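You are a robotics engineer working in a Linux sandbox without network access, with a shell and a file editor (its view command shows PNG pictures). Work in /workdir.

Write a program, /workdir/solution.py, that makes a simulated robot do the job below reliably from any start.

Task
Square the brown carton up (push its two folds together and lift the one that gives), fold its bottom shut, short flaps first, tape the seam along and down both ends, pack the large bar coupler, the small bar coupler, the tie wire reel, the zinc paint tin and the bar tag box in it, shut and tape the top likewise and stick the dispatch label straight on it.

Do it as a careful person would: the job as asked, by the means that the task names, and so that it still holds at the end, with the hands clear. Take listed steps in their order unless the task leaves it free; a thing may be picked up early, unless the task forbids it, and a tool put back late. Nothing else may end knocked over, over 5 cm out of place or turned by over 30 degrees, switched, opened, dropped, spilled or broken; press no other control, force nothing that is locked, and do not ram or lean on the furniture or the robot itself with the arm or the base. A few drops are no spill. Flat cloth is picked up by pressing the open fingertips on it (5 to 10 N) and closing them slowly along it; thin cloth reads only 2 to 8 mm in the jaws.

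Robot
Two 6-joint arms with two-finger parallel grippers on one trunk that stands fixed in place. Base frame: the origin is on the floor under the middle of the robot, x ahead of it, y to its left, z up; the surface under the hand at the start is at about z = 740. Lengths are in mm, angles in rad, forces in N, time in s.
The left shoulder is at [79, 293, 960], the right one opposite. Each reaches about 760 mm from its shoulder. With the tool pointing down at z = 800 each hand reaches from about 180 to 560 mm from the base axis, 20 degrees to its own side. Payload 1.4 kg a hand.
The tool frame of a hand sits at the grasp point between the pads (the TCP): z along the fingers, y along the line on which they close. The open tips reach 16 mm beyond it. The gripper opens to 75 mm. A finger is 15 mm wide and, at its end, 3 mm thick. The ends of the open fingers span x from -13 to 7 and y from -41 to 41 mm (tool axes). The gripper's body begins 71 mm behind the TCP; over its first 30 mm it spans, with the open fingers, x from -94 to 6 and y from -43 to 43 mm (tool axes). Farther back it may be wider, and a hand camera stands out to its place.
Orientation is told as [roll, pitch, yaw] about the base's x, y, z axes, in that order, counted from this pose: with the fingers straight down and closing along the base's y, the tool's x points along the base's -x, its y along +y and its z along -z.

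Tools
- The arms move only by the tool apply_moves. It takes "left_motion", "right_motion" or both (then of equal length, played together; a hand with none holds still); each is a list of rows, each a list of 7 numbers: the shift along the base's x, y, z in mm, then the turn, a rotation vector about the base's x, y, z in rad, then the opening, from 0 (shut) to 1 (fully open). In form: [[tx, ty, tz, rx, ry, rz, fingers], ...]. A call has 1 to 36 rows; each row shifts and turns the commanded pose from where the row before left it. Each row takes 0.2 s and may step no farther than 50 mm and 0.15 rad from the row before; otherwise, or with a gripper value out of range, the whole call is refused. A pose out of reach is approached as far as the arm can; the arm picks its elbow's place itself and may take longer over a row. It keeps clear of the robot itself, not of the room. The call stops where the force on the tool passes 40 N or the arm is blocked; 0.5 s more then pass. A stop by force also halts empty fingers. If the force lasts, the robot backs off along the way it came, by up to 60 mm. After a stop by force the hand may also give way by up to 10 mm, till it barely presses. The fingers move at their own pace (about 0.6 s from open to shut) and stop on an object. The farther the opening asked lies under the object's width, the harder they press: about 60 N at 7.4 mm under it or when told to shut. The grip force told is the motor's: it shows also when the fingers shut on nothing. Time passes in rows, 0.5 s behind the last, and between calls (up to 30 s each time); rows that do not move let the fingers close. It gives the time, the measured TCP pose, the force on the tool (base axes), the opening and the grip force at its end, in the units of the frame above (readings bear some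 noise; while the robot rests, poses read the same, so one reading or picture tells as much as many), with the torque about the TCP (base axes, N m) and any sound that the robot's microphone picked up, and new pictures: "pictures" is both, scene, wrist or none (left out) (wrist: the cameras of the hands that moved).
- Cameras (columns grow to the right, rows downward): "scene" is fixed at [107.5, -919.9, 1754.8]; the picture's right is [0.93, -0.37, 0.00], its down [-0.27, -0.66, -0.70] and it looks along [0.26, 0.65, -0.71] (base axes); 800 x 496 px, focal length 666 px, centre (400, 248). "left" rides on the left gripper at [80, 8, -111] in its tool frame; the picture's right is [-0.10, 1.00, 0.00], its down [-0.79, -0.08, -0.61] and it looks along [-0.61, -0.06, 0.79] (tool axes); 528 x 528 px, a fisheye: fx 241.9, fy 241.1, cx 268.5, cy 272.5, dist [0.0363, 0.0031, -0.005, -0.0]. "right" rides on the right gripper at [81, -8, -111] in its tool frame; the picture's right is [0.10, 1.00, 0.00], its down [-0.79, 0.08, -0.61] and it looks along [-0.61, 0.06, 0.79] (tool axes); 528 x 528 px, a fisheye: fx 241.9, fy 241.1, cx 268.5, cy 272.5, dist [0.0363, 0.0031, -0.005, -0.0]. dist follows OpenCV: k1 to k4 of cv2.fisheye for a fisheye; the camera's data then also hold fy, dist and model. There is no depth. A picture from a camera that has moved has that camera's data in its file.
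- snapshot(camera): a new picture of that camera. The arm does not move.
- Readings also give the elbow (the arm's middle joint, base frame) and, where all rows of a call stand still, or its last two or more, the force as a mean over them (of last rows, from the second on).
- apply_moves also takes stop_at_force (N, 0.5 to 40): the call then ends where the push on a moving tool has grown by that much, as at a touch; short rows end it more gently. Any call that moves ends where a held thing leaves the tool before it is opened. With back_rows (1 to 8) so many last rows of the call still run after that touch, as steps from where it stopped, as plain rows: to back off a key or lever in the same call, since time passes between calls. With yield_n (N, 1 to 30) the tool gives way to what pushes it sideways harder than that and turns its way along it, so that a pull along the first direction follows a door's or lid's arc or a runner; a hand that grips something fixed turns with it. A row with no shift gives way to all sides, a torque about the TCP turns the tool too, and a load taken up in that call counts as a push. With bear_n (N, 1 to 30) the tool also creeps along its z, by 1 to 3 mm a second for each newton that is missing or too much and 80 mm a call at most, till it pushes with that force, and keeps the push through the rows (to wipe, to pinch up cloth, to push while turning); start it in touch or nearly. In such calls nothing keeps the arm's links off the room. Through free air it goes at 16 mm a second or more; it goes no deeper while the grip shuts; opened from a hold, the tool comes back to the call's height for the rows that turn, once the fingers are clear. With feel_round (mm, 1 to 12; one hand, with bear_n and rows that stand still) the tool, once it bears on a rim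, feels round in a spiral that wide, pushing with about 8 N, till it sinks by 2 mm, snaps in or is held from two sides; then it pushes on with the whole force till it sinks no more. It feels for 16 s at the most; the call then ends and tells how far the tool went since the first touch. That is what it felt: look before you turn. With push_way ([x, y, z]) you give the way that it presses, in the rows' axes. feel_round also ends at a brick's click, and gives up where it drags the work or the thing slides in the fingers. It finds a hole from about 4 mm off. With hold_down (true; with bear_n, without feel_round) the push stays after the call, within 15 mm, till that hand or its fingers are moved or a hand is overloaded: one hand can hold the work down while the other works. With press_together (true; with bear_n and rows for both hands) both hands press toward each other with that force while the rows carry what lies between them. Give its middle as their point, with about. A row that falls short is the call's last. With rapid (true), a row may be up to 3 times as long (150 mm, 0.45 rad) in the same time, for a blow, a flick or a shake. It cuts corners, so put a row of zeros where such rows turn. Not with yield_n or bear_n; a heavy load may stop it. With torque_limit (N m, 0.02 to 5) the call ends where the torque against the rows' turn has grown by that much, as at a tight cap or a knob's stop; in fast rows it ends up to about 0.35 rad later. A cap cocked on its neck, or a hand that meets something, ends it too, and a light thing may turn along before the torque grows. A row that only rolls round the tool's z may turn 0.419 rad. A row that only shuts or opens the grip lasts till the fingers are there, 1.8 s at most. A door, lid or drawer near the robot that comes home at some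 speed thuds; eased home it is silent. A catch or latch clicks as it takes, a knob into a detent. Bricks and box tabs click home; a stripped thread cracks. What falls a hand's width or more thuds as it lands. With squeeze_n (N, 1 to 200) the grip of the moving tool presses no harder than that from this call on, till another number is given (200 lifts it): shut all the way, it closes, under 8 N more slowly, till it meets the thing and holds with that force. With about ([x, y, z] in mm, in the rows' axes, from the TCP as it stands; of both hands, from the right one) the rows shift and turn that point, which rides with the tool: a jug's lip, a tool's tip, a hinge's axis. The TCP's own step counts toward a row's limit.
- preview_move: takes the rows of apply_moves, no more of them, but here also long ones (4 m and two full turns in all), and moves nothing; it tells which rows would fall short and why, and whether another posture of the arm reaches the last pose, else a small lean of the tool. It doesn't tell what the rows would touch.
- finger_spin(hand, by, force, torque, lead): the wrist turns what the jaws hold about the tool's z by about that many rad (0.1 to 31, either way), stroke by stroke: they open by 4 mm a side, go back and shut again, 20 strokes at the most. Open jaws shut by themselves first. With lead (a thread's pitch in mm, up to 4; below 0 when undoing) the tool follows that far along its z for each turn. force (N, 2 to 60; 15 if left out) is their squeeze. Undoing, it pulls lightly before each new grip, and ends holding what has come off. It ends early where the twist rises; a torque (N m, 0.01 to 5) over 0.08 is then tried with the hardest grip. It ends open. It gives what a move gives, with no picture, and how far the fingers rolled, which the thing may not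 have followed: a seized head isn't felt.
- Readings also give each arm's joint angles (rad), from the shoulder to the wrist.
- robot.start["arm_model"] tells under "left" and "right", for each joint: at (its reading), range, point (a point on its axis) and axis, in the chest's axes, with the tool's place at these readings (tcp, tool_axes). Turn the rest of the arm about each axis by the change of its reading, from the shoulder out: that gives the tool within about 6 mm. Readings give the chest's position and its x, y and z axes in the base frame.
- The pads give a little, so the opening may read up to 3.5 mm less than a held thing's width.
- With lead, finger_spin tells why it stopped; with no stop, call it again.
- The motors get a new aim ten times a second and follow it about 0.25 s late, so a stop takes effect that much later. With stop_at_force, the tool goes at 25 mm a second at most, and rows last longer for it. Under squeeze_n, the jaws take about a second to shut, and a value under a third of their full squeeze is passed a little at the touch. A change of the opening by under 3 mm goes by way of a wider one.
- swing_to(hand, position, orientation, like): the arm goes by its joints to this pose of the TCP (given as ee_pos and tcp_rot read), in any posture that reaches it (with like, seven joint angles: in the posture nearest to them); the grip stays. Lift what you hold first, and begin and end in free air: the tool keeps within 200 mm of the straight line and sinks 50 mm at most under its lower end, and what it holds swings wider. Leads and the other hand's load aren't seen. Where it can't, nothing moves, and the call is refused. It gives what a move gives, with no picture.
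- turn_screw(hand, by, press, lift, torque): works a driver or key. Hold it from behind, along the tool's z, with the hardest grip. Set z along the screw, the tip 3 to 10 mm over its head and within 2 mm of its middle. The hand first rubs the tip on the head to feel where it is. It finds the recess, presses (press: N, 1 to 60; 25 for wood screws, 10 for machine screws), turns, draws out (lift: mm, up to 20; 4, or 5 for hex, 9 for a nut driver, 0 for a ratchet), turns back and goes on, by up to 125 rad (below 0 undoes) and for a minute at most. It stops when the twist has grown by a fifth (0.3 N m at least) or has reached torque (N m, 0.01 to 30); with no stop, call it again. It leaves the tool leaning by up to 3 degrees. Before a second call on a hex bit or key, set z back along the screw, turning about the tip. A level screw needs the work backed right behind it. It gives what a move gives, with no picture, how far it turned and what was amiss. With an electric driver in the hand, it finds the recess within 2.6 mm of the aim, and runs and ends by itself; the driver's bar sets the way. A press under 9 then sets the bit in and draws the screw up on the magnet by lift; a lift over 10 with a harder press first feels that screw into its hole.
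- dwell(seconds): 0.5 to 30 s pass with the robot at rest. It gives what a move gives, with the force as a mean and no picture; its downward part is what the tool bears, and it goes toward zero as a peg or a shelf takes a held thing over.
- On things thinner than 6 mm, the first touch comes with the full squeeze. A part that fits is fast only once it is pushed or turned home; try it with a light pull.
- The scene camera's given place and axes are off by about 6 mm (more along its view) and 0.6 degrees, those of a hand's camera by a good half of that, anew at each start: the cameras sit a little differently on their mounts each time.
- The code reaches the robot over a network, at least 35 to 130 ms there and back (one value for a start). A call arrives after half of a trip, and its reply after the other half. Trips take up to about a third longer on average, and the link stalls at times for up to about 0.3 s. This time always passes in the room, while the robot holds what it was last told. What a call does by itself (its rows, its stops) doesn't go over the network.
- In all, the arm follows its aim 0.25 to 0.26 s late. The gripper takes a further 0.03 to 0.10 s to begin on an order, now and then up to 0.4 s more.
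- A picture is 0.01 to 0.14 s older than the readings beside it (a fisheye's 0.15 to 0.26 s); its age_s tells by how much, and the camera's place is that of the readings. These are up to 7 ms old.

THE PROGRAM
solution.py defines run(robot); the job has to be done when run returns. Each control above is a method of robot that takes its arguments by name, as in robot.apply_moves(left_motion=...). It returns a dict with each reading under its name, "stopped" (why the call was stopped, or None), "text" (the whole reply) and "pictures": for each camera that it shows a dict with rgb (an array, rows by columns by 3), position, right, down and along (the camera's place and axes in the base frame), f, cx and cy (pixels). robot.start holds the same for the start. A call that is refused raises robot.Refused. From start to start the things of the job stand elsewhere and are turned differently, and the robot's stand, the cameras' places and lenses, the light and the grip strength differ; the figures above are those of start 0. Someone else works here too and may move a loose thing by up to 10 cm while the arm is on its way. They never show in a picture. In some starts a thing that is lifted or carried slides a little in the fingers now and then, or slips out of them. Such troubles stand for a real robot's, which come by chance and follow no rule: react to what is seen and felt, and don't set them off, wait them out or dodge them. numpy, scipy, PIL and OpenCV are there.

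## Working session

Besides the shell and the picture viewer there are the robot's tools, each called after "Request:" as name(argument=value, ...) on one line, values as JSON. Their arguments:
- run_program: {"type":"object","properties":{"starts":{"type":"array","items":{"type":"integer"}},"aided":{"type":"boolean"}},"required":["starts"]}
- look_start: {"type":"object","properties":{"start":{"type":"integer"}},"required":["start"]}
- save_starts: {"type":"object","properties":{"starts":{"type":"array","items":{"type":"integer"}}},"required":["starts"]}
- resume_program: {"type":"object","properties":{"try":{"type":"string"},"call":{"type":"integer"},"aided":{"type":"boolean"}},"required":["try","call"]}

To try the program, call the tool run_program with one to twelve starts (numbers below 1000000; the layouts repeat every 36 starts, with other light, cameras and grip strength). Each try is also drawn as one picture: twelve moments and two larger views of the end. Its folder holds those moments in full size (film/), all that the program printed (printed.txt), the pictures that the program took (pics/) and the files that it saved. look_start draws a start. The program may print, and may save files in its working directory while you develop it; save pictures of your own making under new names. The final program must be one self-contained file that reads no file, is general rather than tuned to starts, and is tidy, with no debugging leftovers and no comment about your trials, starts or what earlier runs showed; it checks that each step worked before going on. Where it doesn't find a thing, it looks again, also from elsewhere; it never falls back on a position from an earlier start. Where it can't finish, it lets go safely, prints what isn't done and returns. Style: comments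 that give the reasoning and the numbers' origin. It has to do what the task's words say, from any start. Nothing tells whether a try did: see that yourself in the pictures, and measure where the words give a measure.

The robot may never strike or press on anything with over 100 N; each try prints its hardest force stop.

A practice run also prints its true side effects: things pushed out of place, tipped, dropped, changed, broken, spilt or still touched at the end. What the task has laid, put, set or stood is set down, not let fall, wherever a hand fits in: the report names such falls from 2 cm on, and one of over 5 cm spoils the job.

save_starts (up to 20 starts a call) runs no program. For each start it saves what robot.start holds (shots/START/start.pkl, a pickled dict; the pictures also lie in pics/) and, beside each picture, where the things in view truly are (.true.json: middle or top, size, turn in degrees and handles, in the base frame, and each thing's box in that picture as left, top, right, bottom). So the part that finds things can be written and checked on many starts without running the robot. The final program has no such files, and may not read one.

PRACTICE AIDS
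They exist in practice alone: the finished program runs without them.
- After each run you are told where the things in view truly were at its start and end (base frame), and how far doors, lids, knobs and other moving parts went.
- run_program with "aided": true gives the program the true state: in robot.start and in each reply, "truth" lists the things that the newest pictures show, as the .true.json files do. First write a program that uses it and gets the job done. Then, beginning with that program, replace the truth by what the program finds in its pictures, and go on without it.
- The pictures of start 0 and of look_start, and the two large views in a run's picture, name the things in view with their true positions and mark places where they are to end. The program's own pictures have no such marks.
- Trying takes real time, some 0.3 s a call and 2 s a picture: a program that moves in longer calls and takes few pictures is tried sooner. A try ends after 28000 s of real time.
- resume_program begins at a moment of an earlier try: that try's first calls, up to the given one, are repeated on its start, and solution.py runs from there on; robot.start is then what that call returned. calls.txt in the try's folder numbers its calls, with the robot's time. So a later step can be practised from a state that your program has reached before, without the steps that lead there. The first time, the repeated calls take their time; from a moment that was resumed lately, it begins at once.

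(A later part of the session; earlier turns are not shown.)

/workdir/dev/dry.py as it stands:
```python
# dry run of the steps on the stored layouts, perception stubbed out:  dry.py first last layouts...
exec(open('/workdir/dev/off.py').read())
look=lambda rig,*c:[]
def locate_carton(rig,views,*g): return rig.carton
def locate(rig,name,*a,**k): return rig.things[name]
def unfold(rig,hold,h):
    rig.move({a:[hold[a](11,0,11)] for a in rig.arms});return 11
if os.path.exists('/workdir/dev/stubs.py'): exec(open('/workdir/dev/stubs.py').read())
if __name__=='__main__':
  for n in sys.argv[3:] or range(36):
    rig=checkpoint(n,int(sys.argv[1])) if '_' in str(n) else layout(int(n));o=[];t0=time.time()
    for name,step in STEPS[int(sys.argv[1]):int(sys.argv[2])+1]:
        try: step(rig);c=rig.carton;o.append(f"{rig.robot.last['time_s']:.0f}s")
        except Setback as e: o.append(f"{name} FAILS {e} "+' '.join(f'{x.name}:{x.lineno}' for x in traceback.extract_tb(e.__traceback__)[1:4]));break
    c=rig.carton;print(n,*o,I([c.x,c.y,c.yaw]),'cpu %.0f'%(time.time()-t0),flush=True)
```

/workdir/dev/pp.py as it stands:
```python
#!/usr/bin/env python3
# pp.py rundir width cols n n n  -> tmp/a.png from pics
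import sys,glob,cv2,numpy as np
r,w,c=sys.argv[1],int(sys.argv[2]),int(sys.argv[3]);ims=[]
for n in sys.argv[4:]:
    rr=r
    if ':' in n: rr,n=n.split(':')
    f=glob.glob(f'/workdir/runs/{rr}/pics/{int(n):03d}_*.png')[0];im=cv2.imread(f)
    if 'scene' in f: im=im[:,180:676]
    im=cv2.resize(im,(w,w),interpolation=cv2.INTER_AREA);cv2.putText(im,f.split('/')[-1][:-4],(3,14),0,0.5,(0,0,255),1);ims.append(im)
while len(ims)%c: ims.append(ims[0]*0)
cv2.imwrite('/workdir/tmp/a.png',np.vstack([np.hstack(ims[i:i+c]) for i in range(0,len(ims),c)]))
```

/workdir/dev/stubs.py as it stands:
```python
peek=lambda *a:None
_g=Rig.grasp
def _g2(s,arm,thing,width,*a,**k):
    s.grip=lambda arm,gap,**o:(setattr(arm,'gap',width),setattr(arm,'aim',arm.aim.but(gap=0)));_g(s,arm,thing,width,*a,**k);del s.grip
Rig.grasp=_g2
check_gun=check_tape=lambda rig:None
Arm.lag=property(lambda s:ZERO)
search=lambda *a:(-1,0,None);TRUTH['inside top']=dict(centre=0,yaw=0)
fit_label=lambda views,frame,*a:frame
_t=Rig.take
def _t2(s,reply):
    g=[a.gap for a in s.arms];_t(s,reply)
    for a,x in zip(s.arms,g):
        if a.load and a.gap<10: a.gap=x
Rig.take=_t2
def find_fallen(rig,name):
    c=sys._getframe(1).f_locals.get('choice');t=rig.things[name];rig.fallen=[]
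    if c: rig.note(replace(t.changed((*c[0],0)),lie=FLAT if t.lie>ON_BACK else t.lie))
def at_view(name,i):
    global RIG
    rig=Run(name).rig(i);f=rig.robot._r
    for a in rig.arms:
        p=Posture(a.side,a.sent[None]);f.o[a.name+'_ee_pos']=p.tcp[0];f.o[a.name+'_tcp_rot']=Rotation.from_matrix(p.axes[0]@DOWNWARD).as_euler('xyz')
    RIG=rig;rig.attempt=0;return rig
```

View /workdir/tmp/a.png

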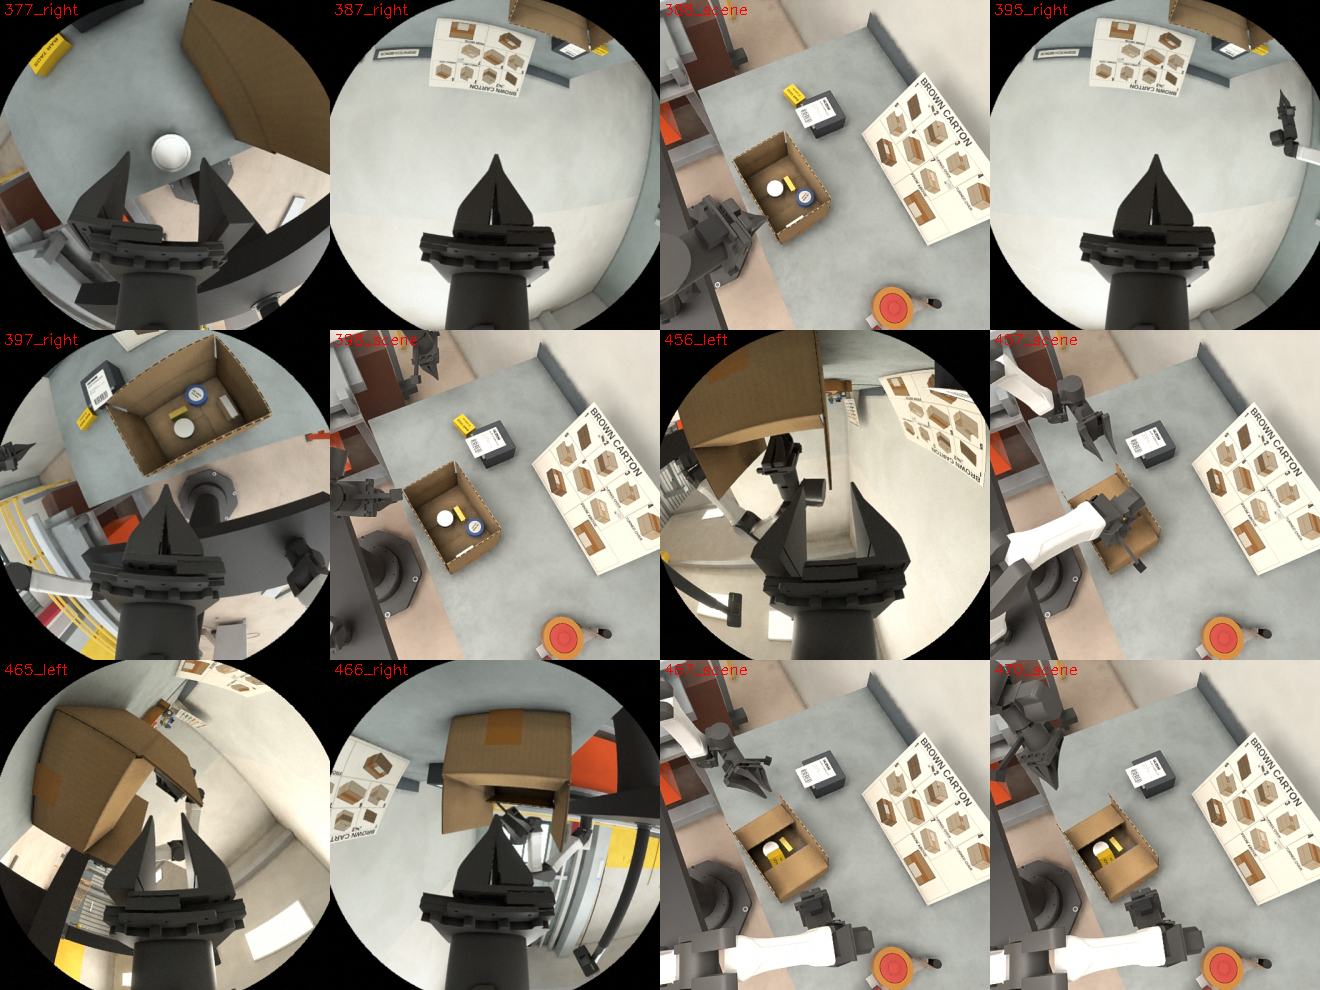

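```bash
cd /workdir; ls runs/090_start37/pics | grep png | sed -n '70,100p' | tr '\n' ' '; python3 dev/pp.py 090_start52 330 4 222 225 663 666 669 672 752 755
```

```text
199_left.png 200_scene.png 202_left.png 203_scene.png 205_left.png 206_scene.png 210_left.png 211_right.png 212_scene.png 214_right.png 223_left.png 224_scene.png 225_right.png 259_right.png 260_scene.png 261_scene.png 263_right.png 264_scene.png 266_left.png 267_scene.png 269_left.png 270_right.png 271_scene.png 276_left.png 277_right.png 278_scene.png 280_left.png 281_right.png 282_scene.png 287_left.png 288_right.png 
```

View /workdir/tmp/a.png

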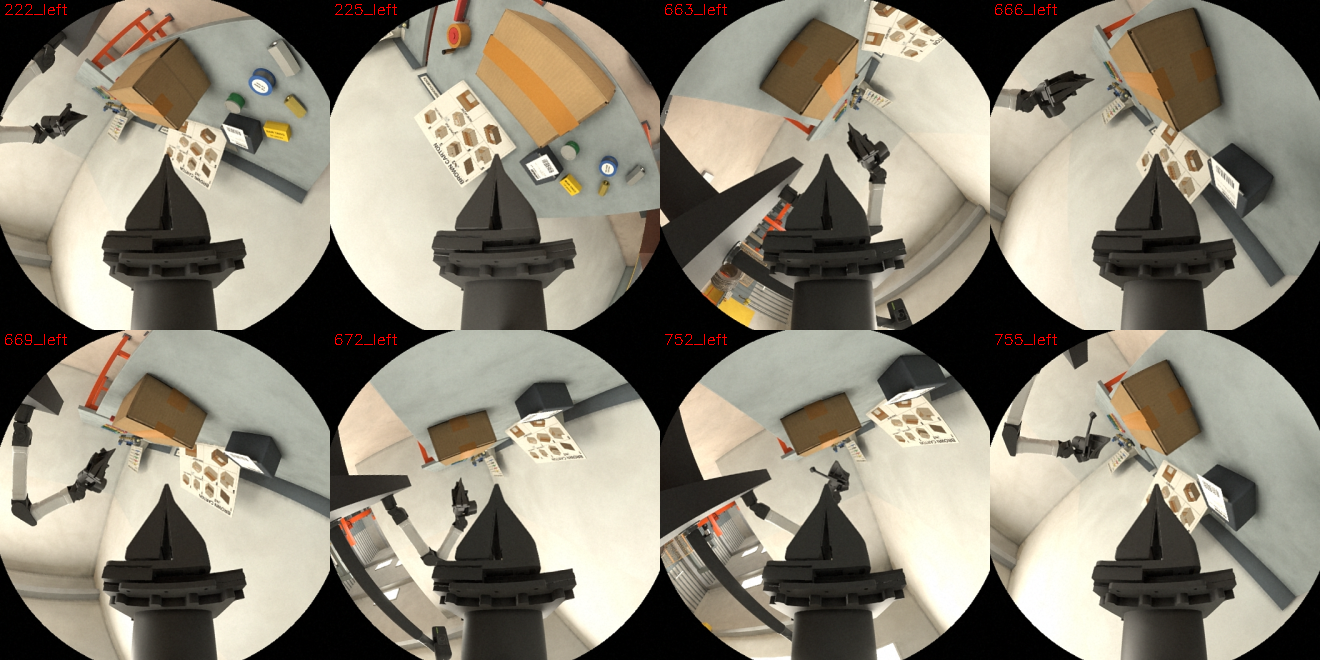

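```bash
cd /workdir; sed -n 1,120p src/50_vision.py; python3 - <<'E'
import cv2,numpy as np
a=cv2.imread('runs/090_start52/pics/663_left.png')[10:210,140:340];b=cv2.imread('runs/090_start52/pics/666_left.png')[10:210,180:380];c=cv2.imread('runs/090_start37/pics/202_left.png')[:300,114:414]
d=cv2.imread('runs/090_start37/pics/199_left.png')[:300,114:414]
cv2.imwrite('tmp/a.png',np.vstack([np.hstack([cv2.resize(x,(500,500),interpolation=cv2.INTER_CUBIC) for x in p]) for p in ((a,b),(c,d))]))
E
```

```text
# ---------------------------------------------------------------------------------------------
# Seeing
# ---------------------------------------------------------------------------------------------

# Warmth and greenness (see tint) of each material, and how far they stray. A camera's colour
# cast shifts all tints alike; it is measured on the card and taken off.
TINTS = {"card": ((0.48, 0.06), (0.2, 0.1)), "bench": ((-0.085, 0.03), (0.075, 0.06)),
         "yellow": ((1.35, 0.52), (0.6, 0.3)), "brass": ((0.72, 0.25), (0.38, 0.15)),
         "blue": ((-0.7, -0.02), (0.5, 0.15)), "green": ((-0.25, 0.45), (0.3, 0.36)),
         "steel": ((0.06, 0.005), (0.135, 0.09)), "red": ((0.95, -0.38), (0.6, 0.28)),
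         "tape": ((1.0, 0.13), (0.45, 0.15)), "grey": ((-0.07, 0.01), (0.24, 0.1)),
         "brown": ((0.68, 0.07), (0.48, 0.14))}  # card in any shade, bare or taped


def tint(rgb):
    """Warmth (red over blue), greenness and brightness as logarithms, so that exposure and
    shading change the last alone."""
    red, green, blue = np.moveaxis(np.log(rgb + 8.0), -1, 0)
    return np.stack([red - blue, green - (red + blue) / 2, (red + green + blue) / 3], -1)


def likeness(colours, material):
    """From 0 to 1, how much the colours look like the material. Brightness is counted from the
    bench's, and matters for black and white alone."""
    if material == "black":
        return likeness(colours, "grey") * np.clip(-4 * colours[..., 2] - 1.6, 0, 1)
    if material == "white":
        return likeness(colours, "steel") * np.clip(5 * colours[..., 2], 0, 1)
    centre, spread = TINTS[material]
    return np.clip(2 - 2 * norm((colours[..., :2] - centre) / spread), 0, 1)


def ray_hits(prism, origin, directions):
    """How far along each ray the prism begins; infinite for those that miss it."""
    sides = unit(np.roll(prism.outline, -1, 0) - prism.outline)[:, ::-1] * vec(1, -1)
    normals = np.vstack([np.c_[sides, np.zeros(len(sides))], UP, -UP])
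    reach = np.r_[(sides * prism.outline).sum(1), prism.half, prism.half]
    slope = directions @ prism.frame.axes @ normals.T + 1e-12
    crossing = (reach - normals @ prism.frame.local(origin)) / slope
    enter = np.where(slope < 0, crossing, 0).max(-1)
    return np.where(enter < np.where(slope > 0, crossing, np.inf).min(-1), enter, np.inf)


def stretches(prism, eye, length, shown):
    """The middles and spans, in the prism's frame, of stretches of its edges. An edge counts if
    shown(one, other) holds for whether its two faces are turned to the eye."""
    ring = prism.outline
    step, to_eye = np.roll(ring, -1, 0) - ring, eye[:2] - ring
    facing = step[:, 1] * to_eye[:, 0] > step[:, 0] * to_eye[:, 1]
    top, foot = (np.c_[ring, np.full(len(ring), z)] for z in (prism.half, -prism.half))
    rim = np.r_[(np.not_equal if prism.round else shown)(facing, np.roll(facing, 1)),
                shown(facing, eye[2] > prism.half), shown(facing, eye[2] < -prism.half)]
    starts = np.vstack([foot, top, foot])[rim]
    edges = np.vstack([top, np.roll(top, -1, 0), np.roll(foot, -1, 0)])[rim] - starts
    counts = np.round(norm(edges) / length).astype(int)
    spans = np.repeat(edges / np.maximum(counts, 1)[:, None], counts, 0)
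    steps = np.concatenate([np.arange(n) + 0.5 for n in [0, *counts]])
    return np.repeat(starts, counts, 0) + steps[:, None] * spans, spans


class View:
    """A picture, and how the arms stood when it was taken."""

    def __init__(self, rig, camera, picture):
        self.camera, self.lens = camera, picture
        self.rgb = np.ascontiguousarray(picture["rgb"])
        self.given = Frame(vec(*picture["position"]), Rotation.from_matrix(
            np.column_stack([picture[axis] for axis in ("right", "down", "along")])).as_matrix())
        self.stance = {arm.name: (arm.read[None], arm.effort[None], arm.gap) for arm in rig.arms}
        colours = tint(cv2.resize(self.rgb, None, fx=0.25, fy=0.25, interpolation=cv2.INTER_AREA))
        card = colours[(likeness(colours, "card") > 0.2) & (colours[..., 2] > 4.3)]
        if len(card) > rig.casts.get(camera, (200,))[0]:  # the more card in view, the surer
            rig.casts[camera] = len(card), np.median(card[:, :2], 0) - TINTS["card"][0]
        self.cast = vec(*rig.casts.get(camera, (0, (0, 0)))[1], 0)
        bench = colours[(likeness(colours - self.cast, "bench") > 0.9) & (colours[..., 2] > 4.3)]
        self.cast[2] = np.median(bench[:, 2]) if len(bench) > 200 else 4.9
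        self.frame = self.robot_balls = None
        self.place(rig)

    def place(self, rig):
        """Work out where the camera and the arms truly were, by the present calibration."""
        self.frame = self.given.child(rig.scene_faults[:3], rotation(rig.scene_faults[3:]))
        balls = []
        for arm in rig.arms:
            read, effort, gap = self.stance[arm.name]
            balls += [group[0] for group in arm.balls(arm.true_joints(read, effort), gap)]
            if arm.name == self.camera:
                self.frame = hand_cameras(arm, [self], arm.faults)[0]
        balls = np.vstack(balls)
        self.robot_balls = balls[norm(balls[:, :3] - self.frame.origin) > 60]

    def project(self, points):
        local, lens = self.frame.local(points), self.lens
        if lens.get("model") == "fisheye":
            off = norm(local[..., :2]) + 1e-9
            angle = np.minimum(np.arctan2(off, local[..., 2]), 1.6)
            scale = angle * np.polyval([*lens["dist"][::-1], 1], angle ** 2) / off
        else:
            scale = 1 / np.maximum(local[..., 2], 1)
        return (local[..., :2] * scale[..., None] * vec(lens["f"], lens.get("fy", lens["f"]))
                + vec(lens["cx"], lens["cy"]))

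    def colours(self, pixels):
        pixels = pixels.astype(np.float32)
        rgb = cv2.remap(self.rgb, pixels[..., 0], pixels[..., 1], cv2.INTER_LINEAR,
                        borderMode=cv2.BORDER_REPLICATE)
        return tint(rgb.astype(np.float32)) - self.cast.astype(np.float32)

    def covers(self, pixels):
        inside = ((pixels > 3) & (pixels < np.array(self.rgb.shape[1::-1]) - 4)).all(-1)
        if self.lens.get("model") == "fisheye":  # it is black outside a circle
            inside &= norm(pixels - vec(self.lens["cx"], self.lens["cy"])) < 262
        return inside

    def sees(self, points, others=()):
        """Which points lie in the picture and behind neither the robot nor the `others`."""
        rays = points - self.frame.origin
        depth, rays = norm(rays), unit(rays)
        seen = self.covers(self.project(points))
        centres = self.robot_balls[:, :3] - self.frame.origin
```

View /workdir/tmp/a.png

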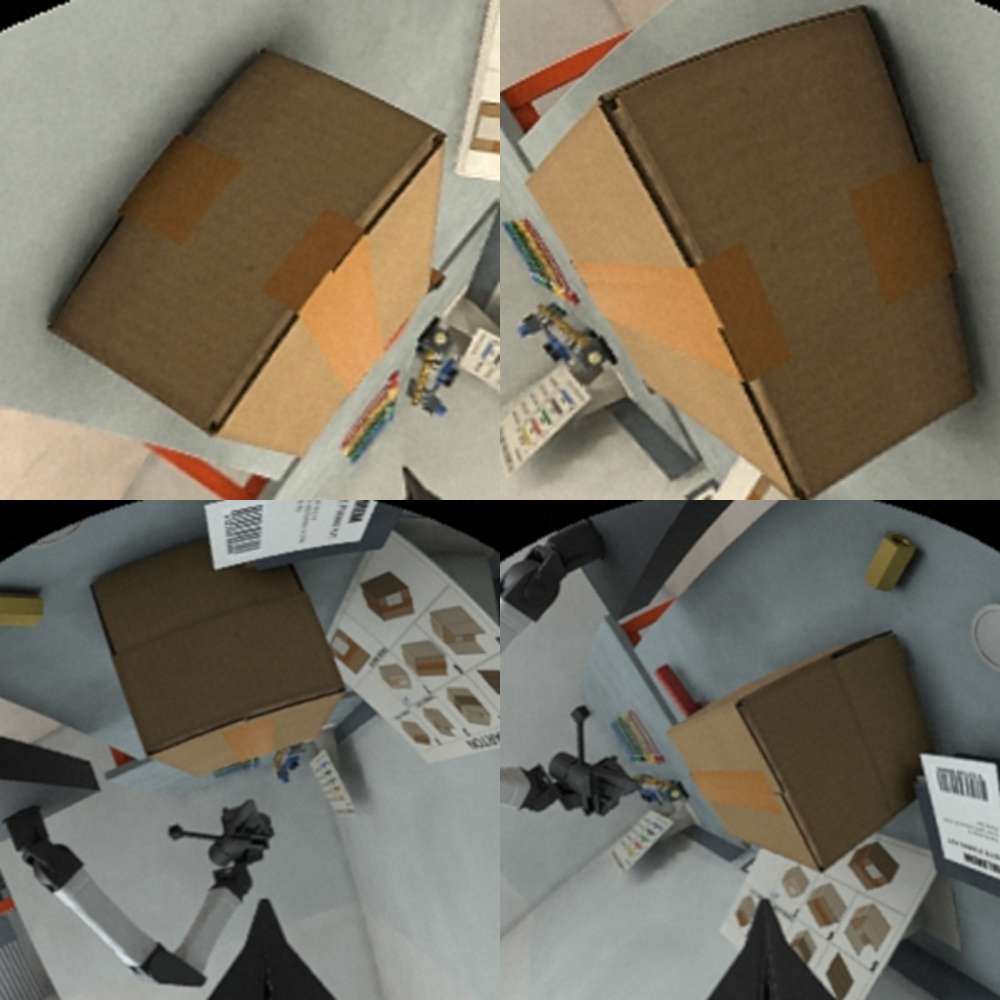

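```bash
cd /workdir; cat dev/tail.py; for s in 64 65 36 38; do echo $s; ls runs/090_start$s/pics | grep png | tail -32 | sed 's/.png//' | tr '\n' ' '; done; grep -h -A12 "  shut" runs/089_start2/printed.txt | head -40; ls dev tmp/*.py | tr '\n' ' '
```

```text
# ---- development harness (never part of the final file) ----
import io, os, pickle, sys, time, traceback, base64, zlib
np.set_printoptions(precision=1, suppress=True, linewidth=220)
def I(v): return ','.join(f'{x:.0f}' for x in v)
class _P(pickle.Pickler):
    def persistent_id(s,o):
        if isinstance(o,Tap): return '@robot'
        if isinstance(o,type) and globals().get(o.__name__) is o and o.__module__==Rig.__module__: return o.__name__
def _dumps(o):
    f=io.BytesIO();_P(f).dump(o);return f.getvalue()
def _loads(b,robot=None):
    u=pickle.Unpickler(io.BytesIO(b));u.persistent_load=lambda k:robot if k=='@robot' else globals()[k];return u.load()
TRUTH={};T0=time.time();LIMIT=900
class Tap:
    def __init__(s,robot,n=0):
        s._r=robot;s.start=robot.start;s.Refused=robot.Refused;s.n=n;s.log=[];s.last=robot.start;s.pics=0;s.note(robot.start)
    def note(s,o):
        for t in o.get('truth') or []: TRUTH[t['name'].replace('brown carton ','')]=dict(t,call=s.n)
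        if 'left_ee_pos' in o: s.last=o
        odd={x:y for x,y in o.items() if x not in('stopped','text','time_s','truth','pictures','chest position','chest axes','arm_model','taken','stops so far') and not x.startswith(('left_','right_')) and 'joints allow' not in x}
        if odd or o.get('stopped'): print('   **',s.n,o.get('stopped') or '',str(odd)[:260])
    def __getattr__(s,k):
        def f(**a):
            if time.time()-T0>LIMIT: raise RuntimeError('watchdog')
            o=getattr(s._r,k)(**a);s.n+=1;s.pics+=len(o.get('pictures') or ());s.note(o);return o
        return f
VERBOSE=False;VIEWS=[];FRIC=[];RESUMES=[];HOOK=None;UPTO=SPAN=99;RIG=None
_play=Rig.play
def _play2(s,tracks,**k):
    before={a:a.sent for a in tracks}
    _play(s,tracks,**k)
    for a,(q,e,g) in tracks.items(): FRIC.append((a.name,s.robot.n,np.vstack([before[a],a.commands(q,e)+a.trim])[-12:],a.read,e[-1]))
Rig.play=_play2
def tell(rig,*arms,tag=''):
    for a in arms or rig.arms: print(f' {rig.robot.n} {tag} {a.name[0]} at',I(a.tool(*a.aim.at)),'lag',I(a.lag),I(np.degrees(turn_between(a.aim.axes,a.tool.axes))),'F',I(rig.robot.last[a.name+'_wrist_force']),f'gap {a.gap:.1f}')
_move=Rig.move
def _move2(s,ways,*a,**k):
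    _move(s,ways,*a,**k)
    if VERBOSE: tell(s,*ways,tag=sys._getframe(1).f_code.co_name)
Rig.move=_move2
_vi=View.__init__
def _vi2(s,rig,camera,picture):
    _vi(s,rig,camera,picture)
    VIEWS.append(dict(camera=camera,call=rig.robot.n,pos=np.array(picture['position']),sum=int(s.rgb[::7,::7].sum()),rig=_dumps(rig),truth=dict(TRUTH)))
View.__init__=_vi2
def hinges():
    return ' '.join(f"{''.join(w[0] for w in n.split())}={t['now']:.0f}{'' if t['call']>=RIG.robot.n-3 else '?'}" for n,t in sorted(TRUTH.items(),key=lambda a:a[0].split()[::-1]) if 'now' in t)
def true_carton():
    c=TRUTH.get('brown carton')
    if not c: return None
    d=rz(c['yaw']+90)[:,0];d*=np.sign(d@(vec(*c['centre'])-RIG.carton.frame.origin));return I([*(vec(*c['centre'])-86.7*d)[:2],wrap(c['yaw']+90,180),c['tilt']])
def peek(*cams):
    look(RIG,*(cams or['scene']));c=TRUTH.get('brown carton',{});print('      truth',true_carton(),hinges())
def failed(rig,e):
    print('SETBACK',rig.robot.n,e,[f'{x.name}:{x.lineno}' for x in traceback.extract_tb(e.__traceback__)[1:]]);tell(rig);peek('left','right','scene');sys.stdout.flush()
def run(robot):
    global RIG,UPTO
    so=sys.stdout;sys.stdout=f=open('out.txt','w');cps={};t0=time.time()
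    try:
        broken=False
        if RESUMES and robot.start.get('time_s',1)>0:
            now=robot.start if 'left_ee_pos' in robot.start else robot.dwell(seconds=.5);fresh=Rig(Tap(type('S',(),dict(start=now,Refused=Exception))))
            broken,(first,n,blob,tr)=min([(b,pickle.loads(zlib.decompress(base64.b64decode(r)))) for b,r in RESUMES],key=lambda c:sum(norm(a.read-b.read) for a,b in zip(_loads(c[1][2]).arms,fresh.arms)))
            UPTO=min(UPTO,first+SPAN);TRUTH.update(tr);tap=Tap(robot,n);rig=_loads(blob,tap)
            for k,v in fresh.__dict__.items(): rig.__dict__.setdefault(k,v)
            tap.n+='left_ee_pos' not in robot.start
        else: first=0;tap=Tap(robot);rig=Rig(tap)
        RIG=rig
        for i in range(first,min(UPTO,len(STEPS))+1):
            cps[i]=(i,tap.n,_dumps(rig),dict(TRUTH))
            print(f'== {i}',STEPS[i][0] if i<len(STEPS) else 'END','call',tap.n,'t',tap.last.get('time_s'),'pics',tap.pics,'cpu %.0f wall %.0f'%(time.process_time(),time.time()-t0));f.flush()
            if HOOK: HOOK(rig,i)
            if broken and i==first: recover(rig)
            if i<min(UPTO,len(STEPS)) and not carry_out(rig,*STEPS[i]): print('GAVE UP',STEPS[i][0]);finish(rig,False);break
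            if i==len(STEPS): finish(rig,True);print('ALL DONE')
    except Setback as e:
        print('SETBACK',e,[f'{x.name}:{x.lineno}' for x in traceback.extract_tb(e.__traceback__)[1:]]);tell(rig);peek('left','right','scene')
    except Exception: traceback.print_exc(file=f)
    finally:
        pickle.dump(dict(cps=cps,views=VIEWS,fric=FRIC,truth=TRUTH),open('log.pkl','wb'));f.close();sys.stdout=so
def _ss(s,d):
    if 'name' in d: d=dict(d);d['thing']=Thing(d.pop('name'),0,0,0)
    s.__dict__.update(d)
Load.__setstate__=_ss
64
461_scene 463_left 464_scene 471_left 472_right 473_scene 475_left 476_scene 478_left 479_right 480_scene 482_right 496_right 498_right 507_left 508_scene 509_right 545_right 557_right 558_scene 559_scene 561_right 562_scene 564_left 565_scene 567_left 575_left 576_scene 578_right 579_scene 600_right 601_scene 65
487_right 488_scene 490_left 491_scene 498_left 499_right 500_scene 502_left 503_scene 505_left 506_right 507_scene 509_right 523_right 532_left 533_scene 534_right 568_right 582_right 583_scene 584_scene 586_right 587_scene 589_left 590_scene 592_left 600_left 601_scene 603_right 604_scene 624_right 625_scene 36
562_right 563_scene 568_scene 569_left 570_right 572_right 573_scene 575_right 576_scene 578_right 580_right 581_scene 597_right 599_right 600_scene 608_left 609_scene 610_right 643_right 644_scene 645_scene 647_right 648_scene 650_left 651_scene 653_left 660_left 661_scene 663_right 664_scene 684_right 685_scene 38
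346_scene 353_left 354_scene 362_left 363_right 364_scene 366_left 367_scene 374_left 375_right 376_scene 378_left 379_scene 381_left 382_right 383_scene 385_right 394_left 395_scene 396_right 429_right 430_scene 431_scene 433_left 434_scene 436_left 443_left 444_scene 446_right 447_scene 468_right 469_scene tmp/carve.py tmp/col.py tmp/e.py tmp/flip.py tmp/k.py tmp/mk.py tmp/slots.py tmp/slots2.py tmp/slots3.py tmp/t.py tmp/t1.py tmp/t2.py tmp/t3.py tmp/t4.py tmp/t5.py tmp/t6.py tmp/t7.py tmp/t8.py tmp/t9.py tmp/vw.py tmp/x.py  dev: b.py cal1.py cal2.py cal3.py cam.py crop.py drv.py dry.py dryall.sh drypack.py flaps.py gun.py gunback.py kin.py last.sh lay.py lay2.py lay3.py mk.py mk.sh mont.py o off.py p1.py p10.py p11.py p12.py p13.py p14.py p15.py p16.py p17.py p18.py p19.py p2.py p20.py p21.py p22.py p23.py p24.py p25.py p3.py p4.py p5.py p6.py p7.py p8.py p9.py pic.py pp.py s sh.py stress.py stubs.py sub.py tail.py top.py tr.py tt.py v x_truth.py 
```

```bash
cd /workdir; sed -n 1,200p dev/off.py | cut -c1-220; grep -n "def at_view" -A8 dev/dry.py | cut -c1-220; grep -h "roller\|in hand" runs/089_start2/out.txt; python3 dev/pp.py 090_start64 330 4 564 090_start65:589 090_start36:650 090_start38:433
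```

```text
"""offline helpers: exec(open('/workdir/dev/off.py').read())"""
import os; os.environ['OPENBLAS_NUM_THREADS']='1'
import glob,json
from PIL import Image
for _f in sorted(glob.glob('/workdir/src/*.py'))+['/workdir/dev/tail.py']: exec(compile(open(_f).read(),_f,'exec'))
LIMIT=1e9
class Fake:
    class Refused(Exception): pass
    def __init__(s,start): s.start=dict(start); s.o={k:v for k,v in start.items() if k not in('pictures','arm_model')}; s.o['time_s']=0
    def apply_moves(s,**k):
        o=dict(s.o);n=0
        for h in('left','right'):
            p=np.array(o[h+'_ee_pos']);R=Rotation.from_euler('xyz',o[h+'_tcp_rot']).as_matrix()
            for r in k.get(h+'_motion',[]):
                assert norm(r[:3])<50 and norm(r[3:6])<0.15,r
                p=p+r[:3];R=rotation(r[3:6])@R;o[h+'_finger_gap']=r[6]*75;n=len(k[h+'_motion'])
            o[h+'_ee_pos']=p;o[h+'_tcp_rot']=Rotation.from_matrix(R).as_euler('xyz')
        o['time_s']=round(o['time_s']+n*.2+.6,1);s.o=o;return o
    def snapshot(s,camera): return {'pictures':{camera:s.start['pictures'][camera]}}
    def dwell(s,seconds): return s.o
    def swing_to(s,**k): return s.o
def shot(n):
    global RIG
    RIG=Rig(Tap(Fake(pickle.load(open(f'/workdir/shots/{n}/start.pkl','rb')))));return RIG
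class Run:
    def __init__(s,name):
        s.dir=f'/workdir/runs/{name}';s.log=pickle.load(open(s.dir+'/log.pkl','rb'));s.meta=s.log['views'];s.files={}
        for c in('left','right','scene'):
            fs=sorted(glob.glob(f'{s.dir}/pics/*_{c}.png'),key=lambda f:int(os.path.basename(f).split('_')[0]));ms=[i for i,m in enumerate(s.meta) if m['camera']==c]
            s.files.update(zip(ms,fs[len(fs)-len(ms):]))
    def rig(s,i): return _loads(s.meta[i]['rig'],shot(0).robot)
    def view(s,i,rig=None):
        f=s.files[i];p=json.load(open(f.replace('.png','.json')));p['rgb']=np.array(Image.open(f).convert('RGB'))
        assert int(p['rgb'][::7,::7].sum())==s.meta[i]['sum'],f
        r=_loads(s.meta[i]['rig']);v=View.__new__(View);_vi(v,r,s.meta[i]['camera'],p)
        if rig: v.place(rig)
        v.index=i;return v
def draw(view,prisms,others=(),im=None,col=(255,0,255),spacing=6):
    im=view.rgb.copy() if im is None else im
    for u in view.outline(prisms,others,spacing)[2]: im[int(round(u[1])),int(round(u[0]))]=col
    return im
def mont(ims,cols,w,names=None,out='/workdir/tmp/a.png'):
    ims=[cv2.resize(i,(w,int(i.shape[0]*w/i.shape[1])),interpolation=cv2.INTER_AREA) for i in ims];h=max(i.shape[0] for i in ims)
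    M=np.full((h*((len(ims)-1)//cols+1),w*cols,3),255,np.uint8)
    for k,i in enumerate(ims):
        if names: cv2.putText(i,str(names[k]),(2,12),0,.45,(255,255,0))
        M[k//cols*h:k//cols*h+i.shape[0],k%cols*w:k%cols*w+w]=i
    Image.fromarray(M).save(out)
def true_thing(T,name):
    t=T.get(name)
    if not t: return None
    off={LARGE:90,SMALL:90,TAGS:0,REEL:0,TIN:0,FEEDER:-90,LABEL:-90,GUN:0}[name]
    return Thing(name,t['centre'][0],t['centre'][1],t['yaw']+off,t['foot_top_z'][0])
def crop(v,p,mm,im=None,out=120):
    u=v.project(p);h=mm*v.lens['f']/norm(p-v.frame.origin);k=out/2/h
    return cv2.warpAffine(v.rgb if im is None else im,np.array([[k,0,out/2-k*u[0]],[0,k,out/2-k*u[1]]]),(out,out),flags=cv2.INTER_CUBIC),(lambda px:(px-u)*k+out/2)
def cropdraw(v,prisms,mm,out=120,others=(),spacing=8,centre=None):
    im,f=crop(v,prisms[0].frame.origin if centre is None else centre,mm,out=out)
    for u in f(v.outline(prisms,others,spacing)[2]): cv2.circle(im,(int(round(u[0])),int(round(u[1]))),1 if out>150 else 0,(255,0,255),-1)
    return im
def load(name,step=1):
    r=Run(name);rig=_loads(r.log['cps'][step][2],shot(0).robot)
    if name.startswith('051'):
        rig.casts={}
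        for m in r.meta: g=_loads(m['rig']);g.casts={};m['rig']=_dumps(g)
    return r,rig
import inspect
_s=open('/workdir/src/50_vision.py').read();_s=_s[_s.index('def fit('):_s.index('def hand_cameras')]
exec(_s.replace('def fit(','def fit_size(').replace("np.array([f.axes for f in frames])","np.array([p.frame.axes*p.extent/o.extent for p,o in zip(model(trial),prisms)])"))
def layout(n):
    rig=shot(n);rig.things,rig.bench,rig.fixtures=_loads(pickle.load(open('/workdir/tmp/lay2.pkl','rb'))[n]);return rig
def checkpoint(name,step):
    global RIG
    rig=load(name,step)[1];f=rig.robot._r
    for a in rig.arms:
        p=Posture(a.side,a.sent[None]);f.o[a.name+'_ee_pos']=p.tcp[0];f.o[a.name+'_tcp_rot']=Rotation.from_matrix(p.axes[0]@DOWNWARD).as_euler('xyz')
    RIG=rig;return rig
  in hand [ 4.1 -1.4  1.6] 0.8536585365853658
  roller 1,-141,7
  roller 1,-110,71
  roller 3,-74,66
  roller -2,139,42
  roller 0,170,18
  in hand [-1.4 -1.   0.3] 0.8409090909090909
  roller -1,-141,7
  roller -0,-110,69
  roller 3,-74,67
  roller 0,140,43
  roller -0,169,18
```

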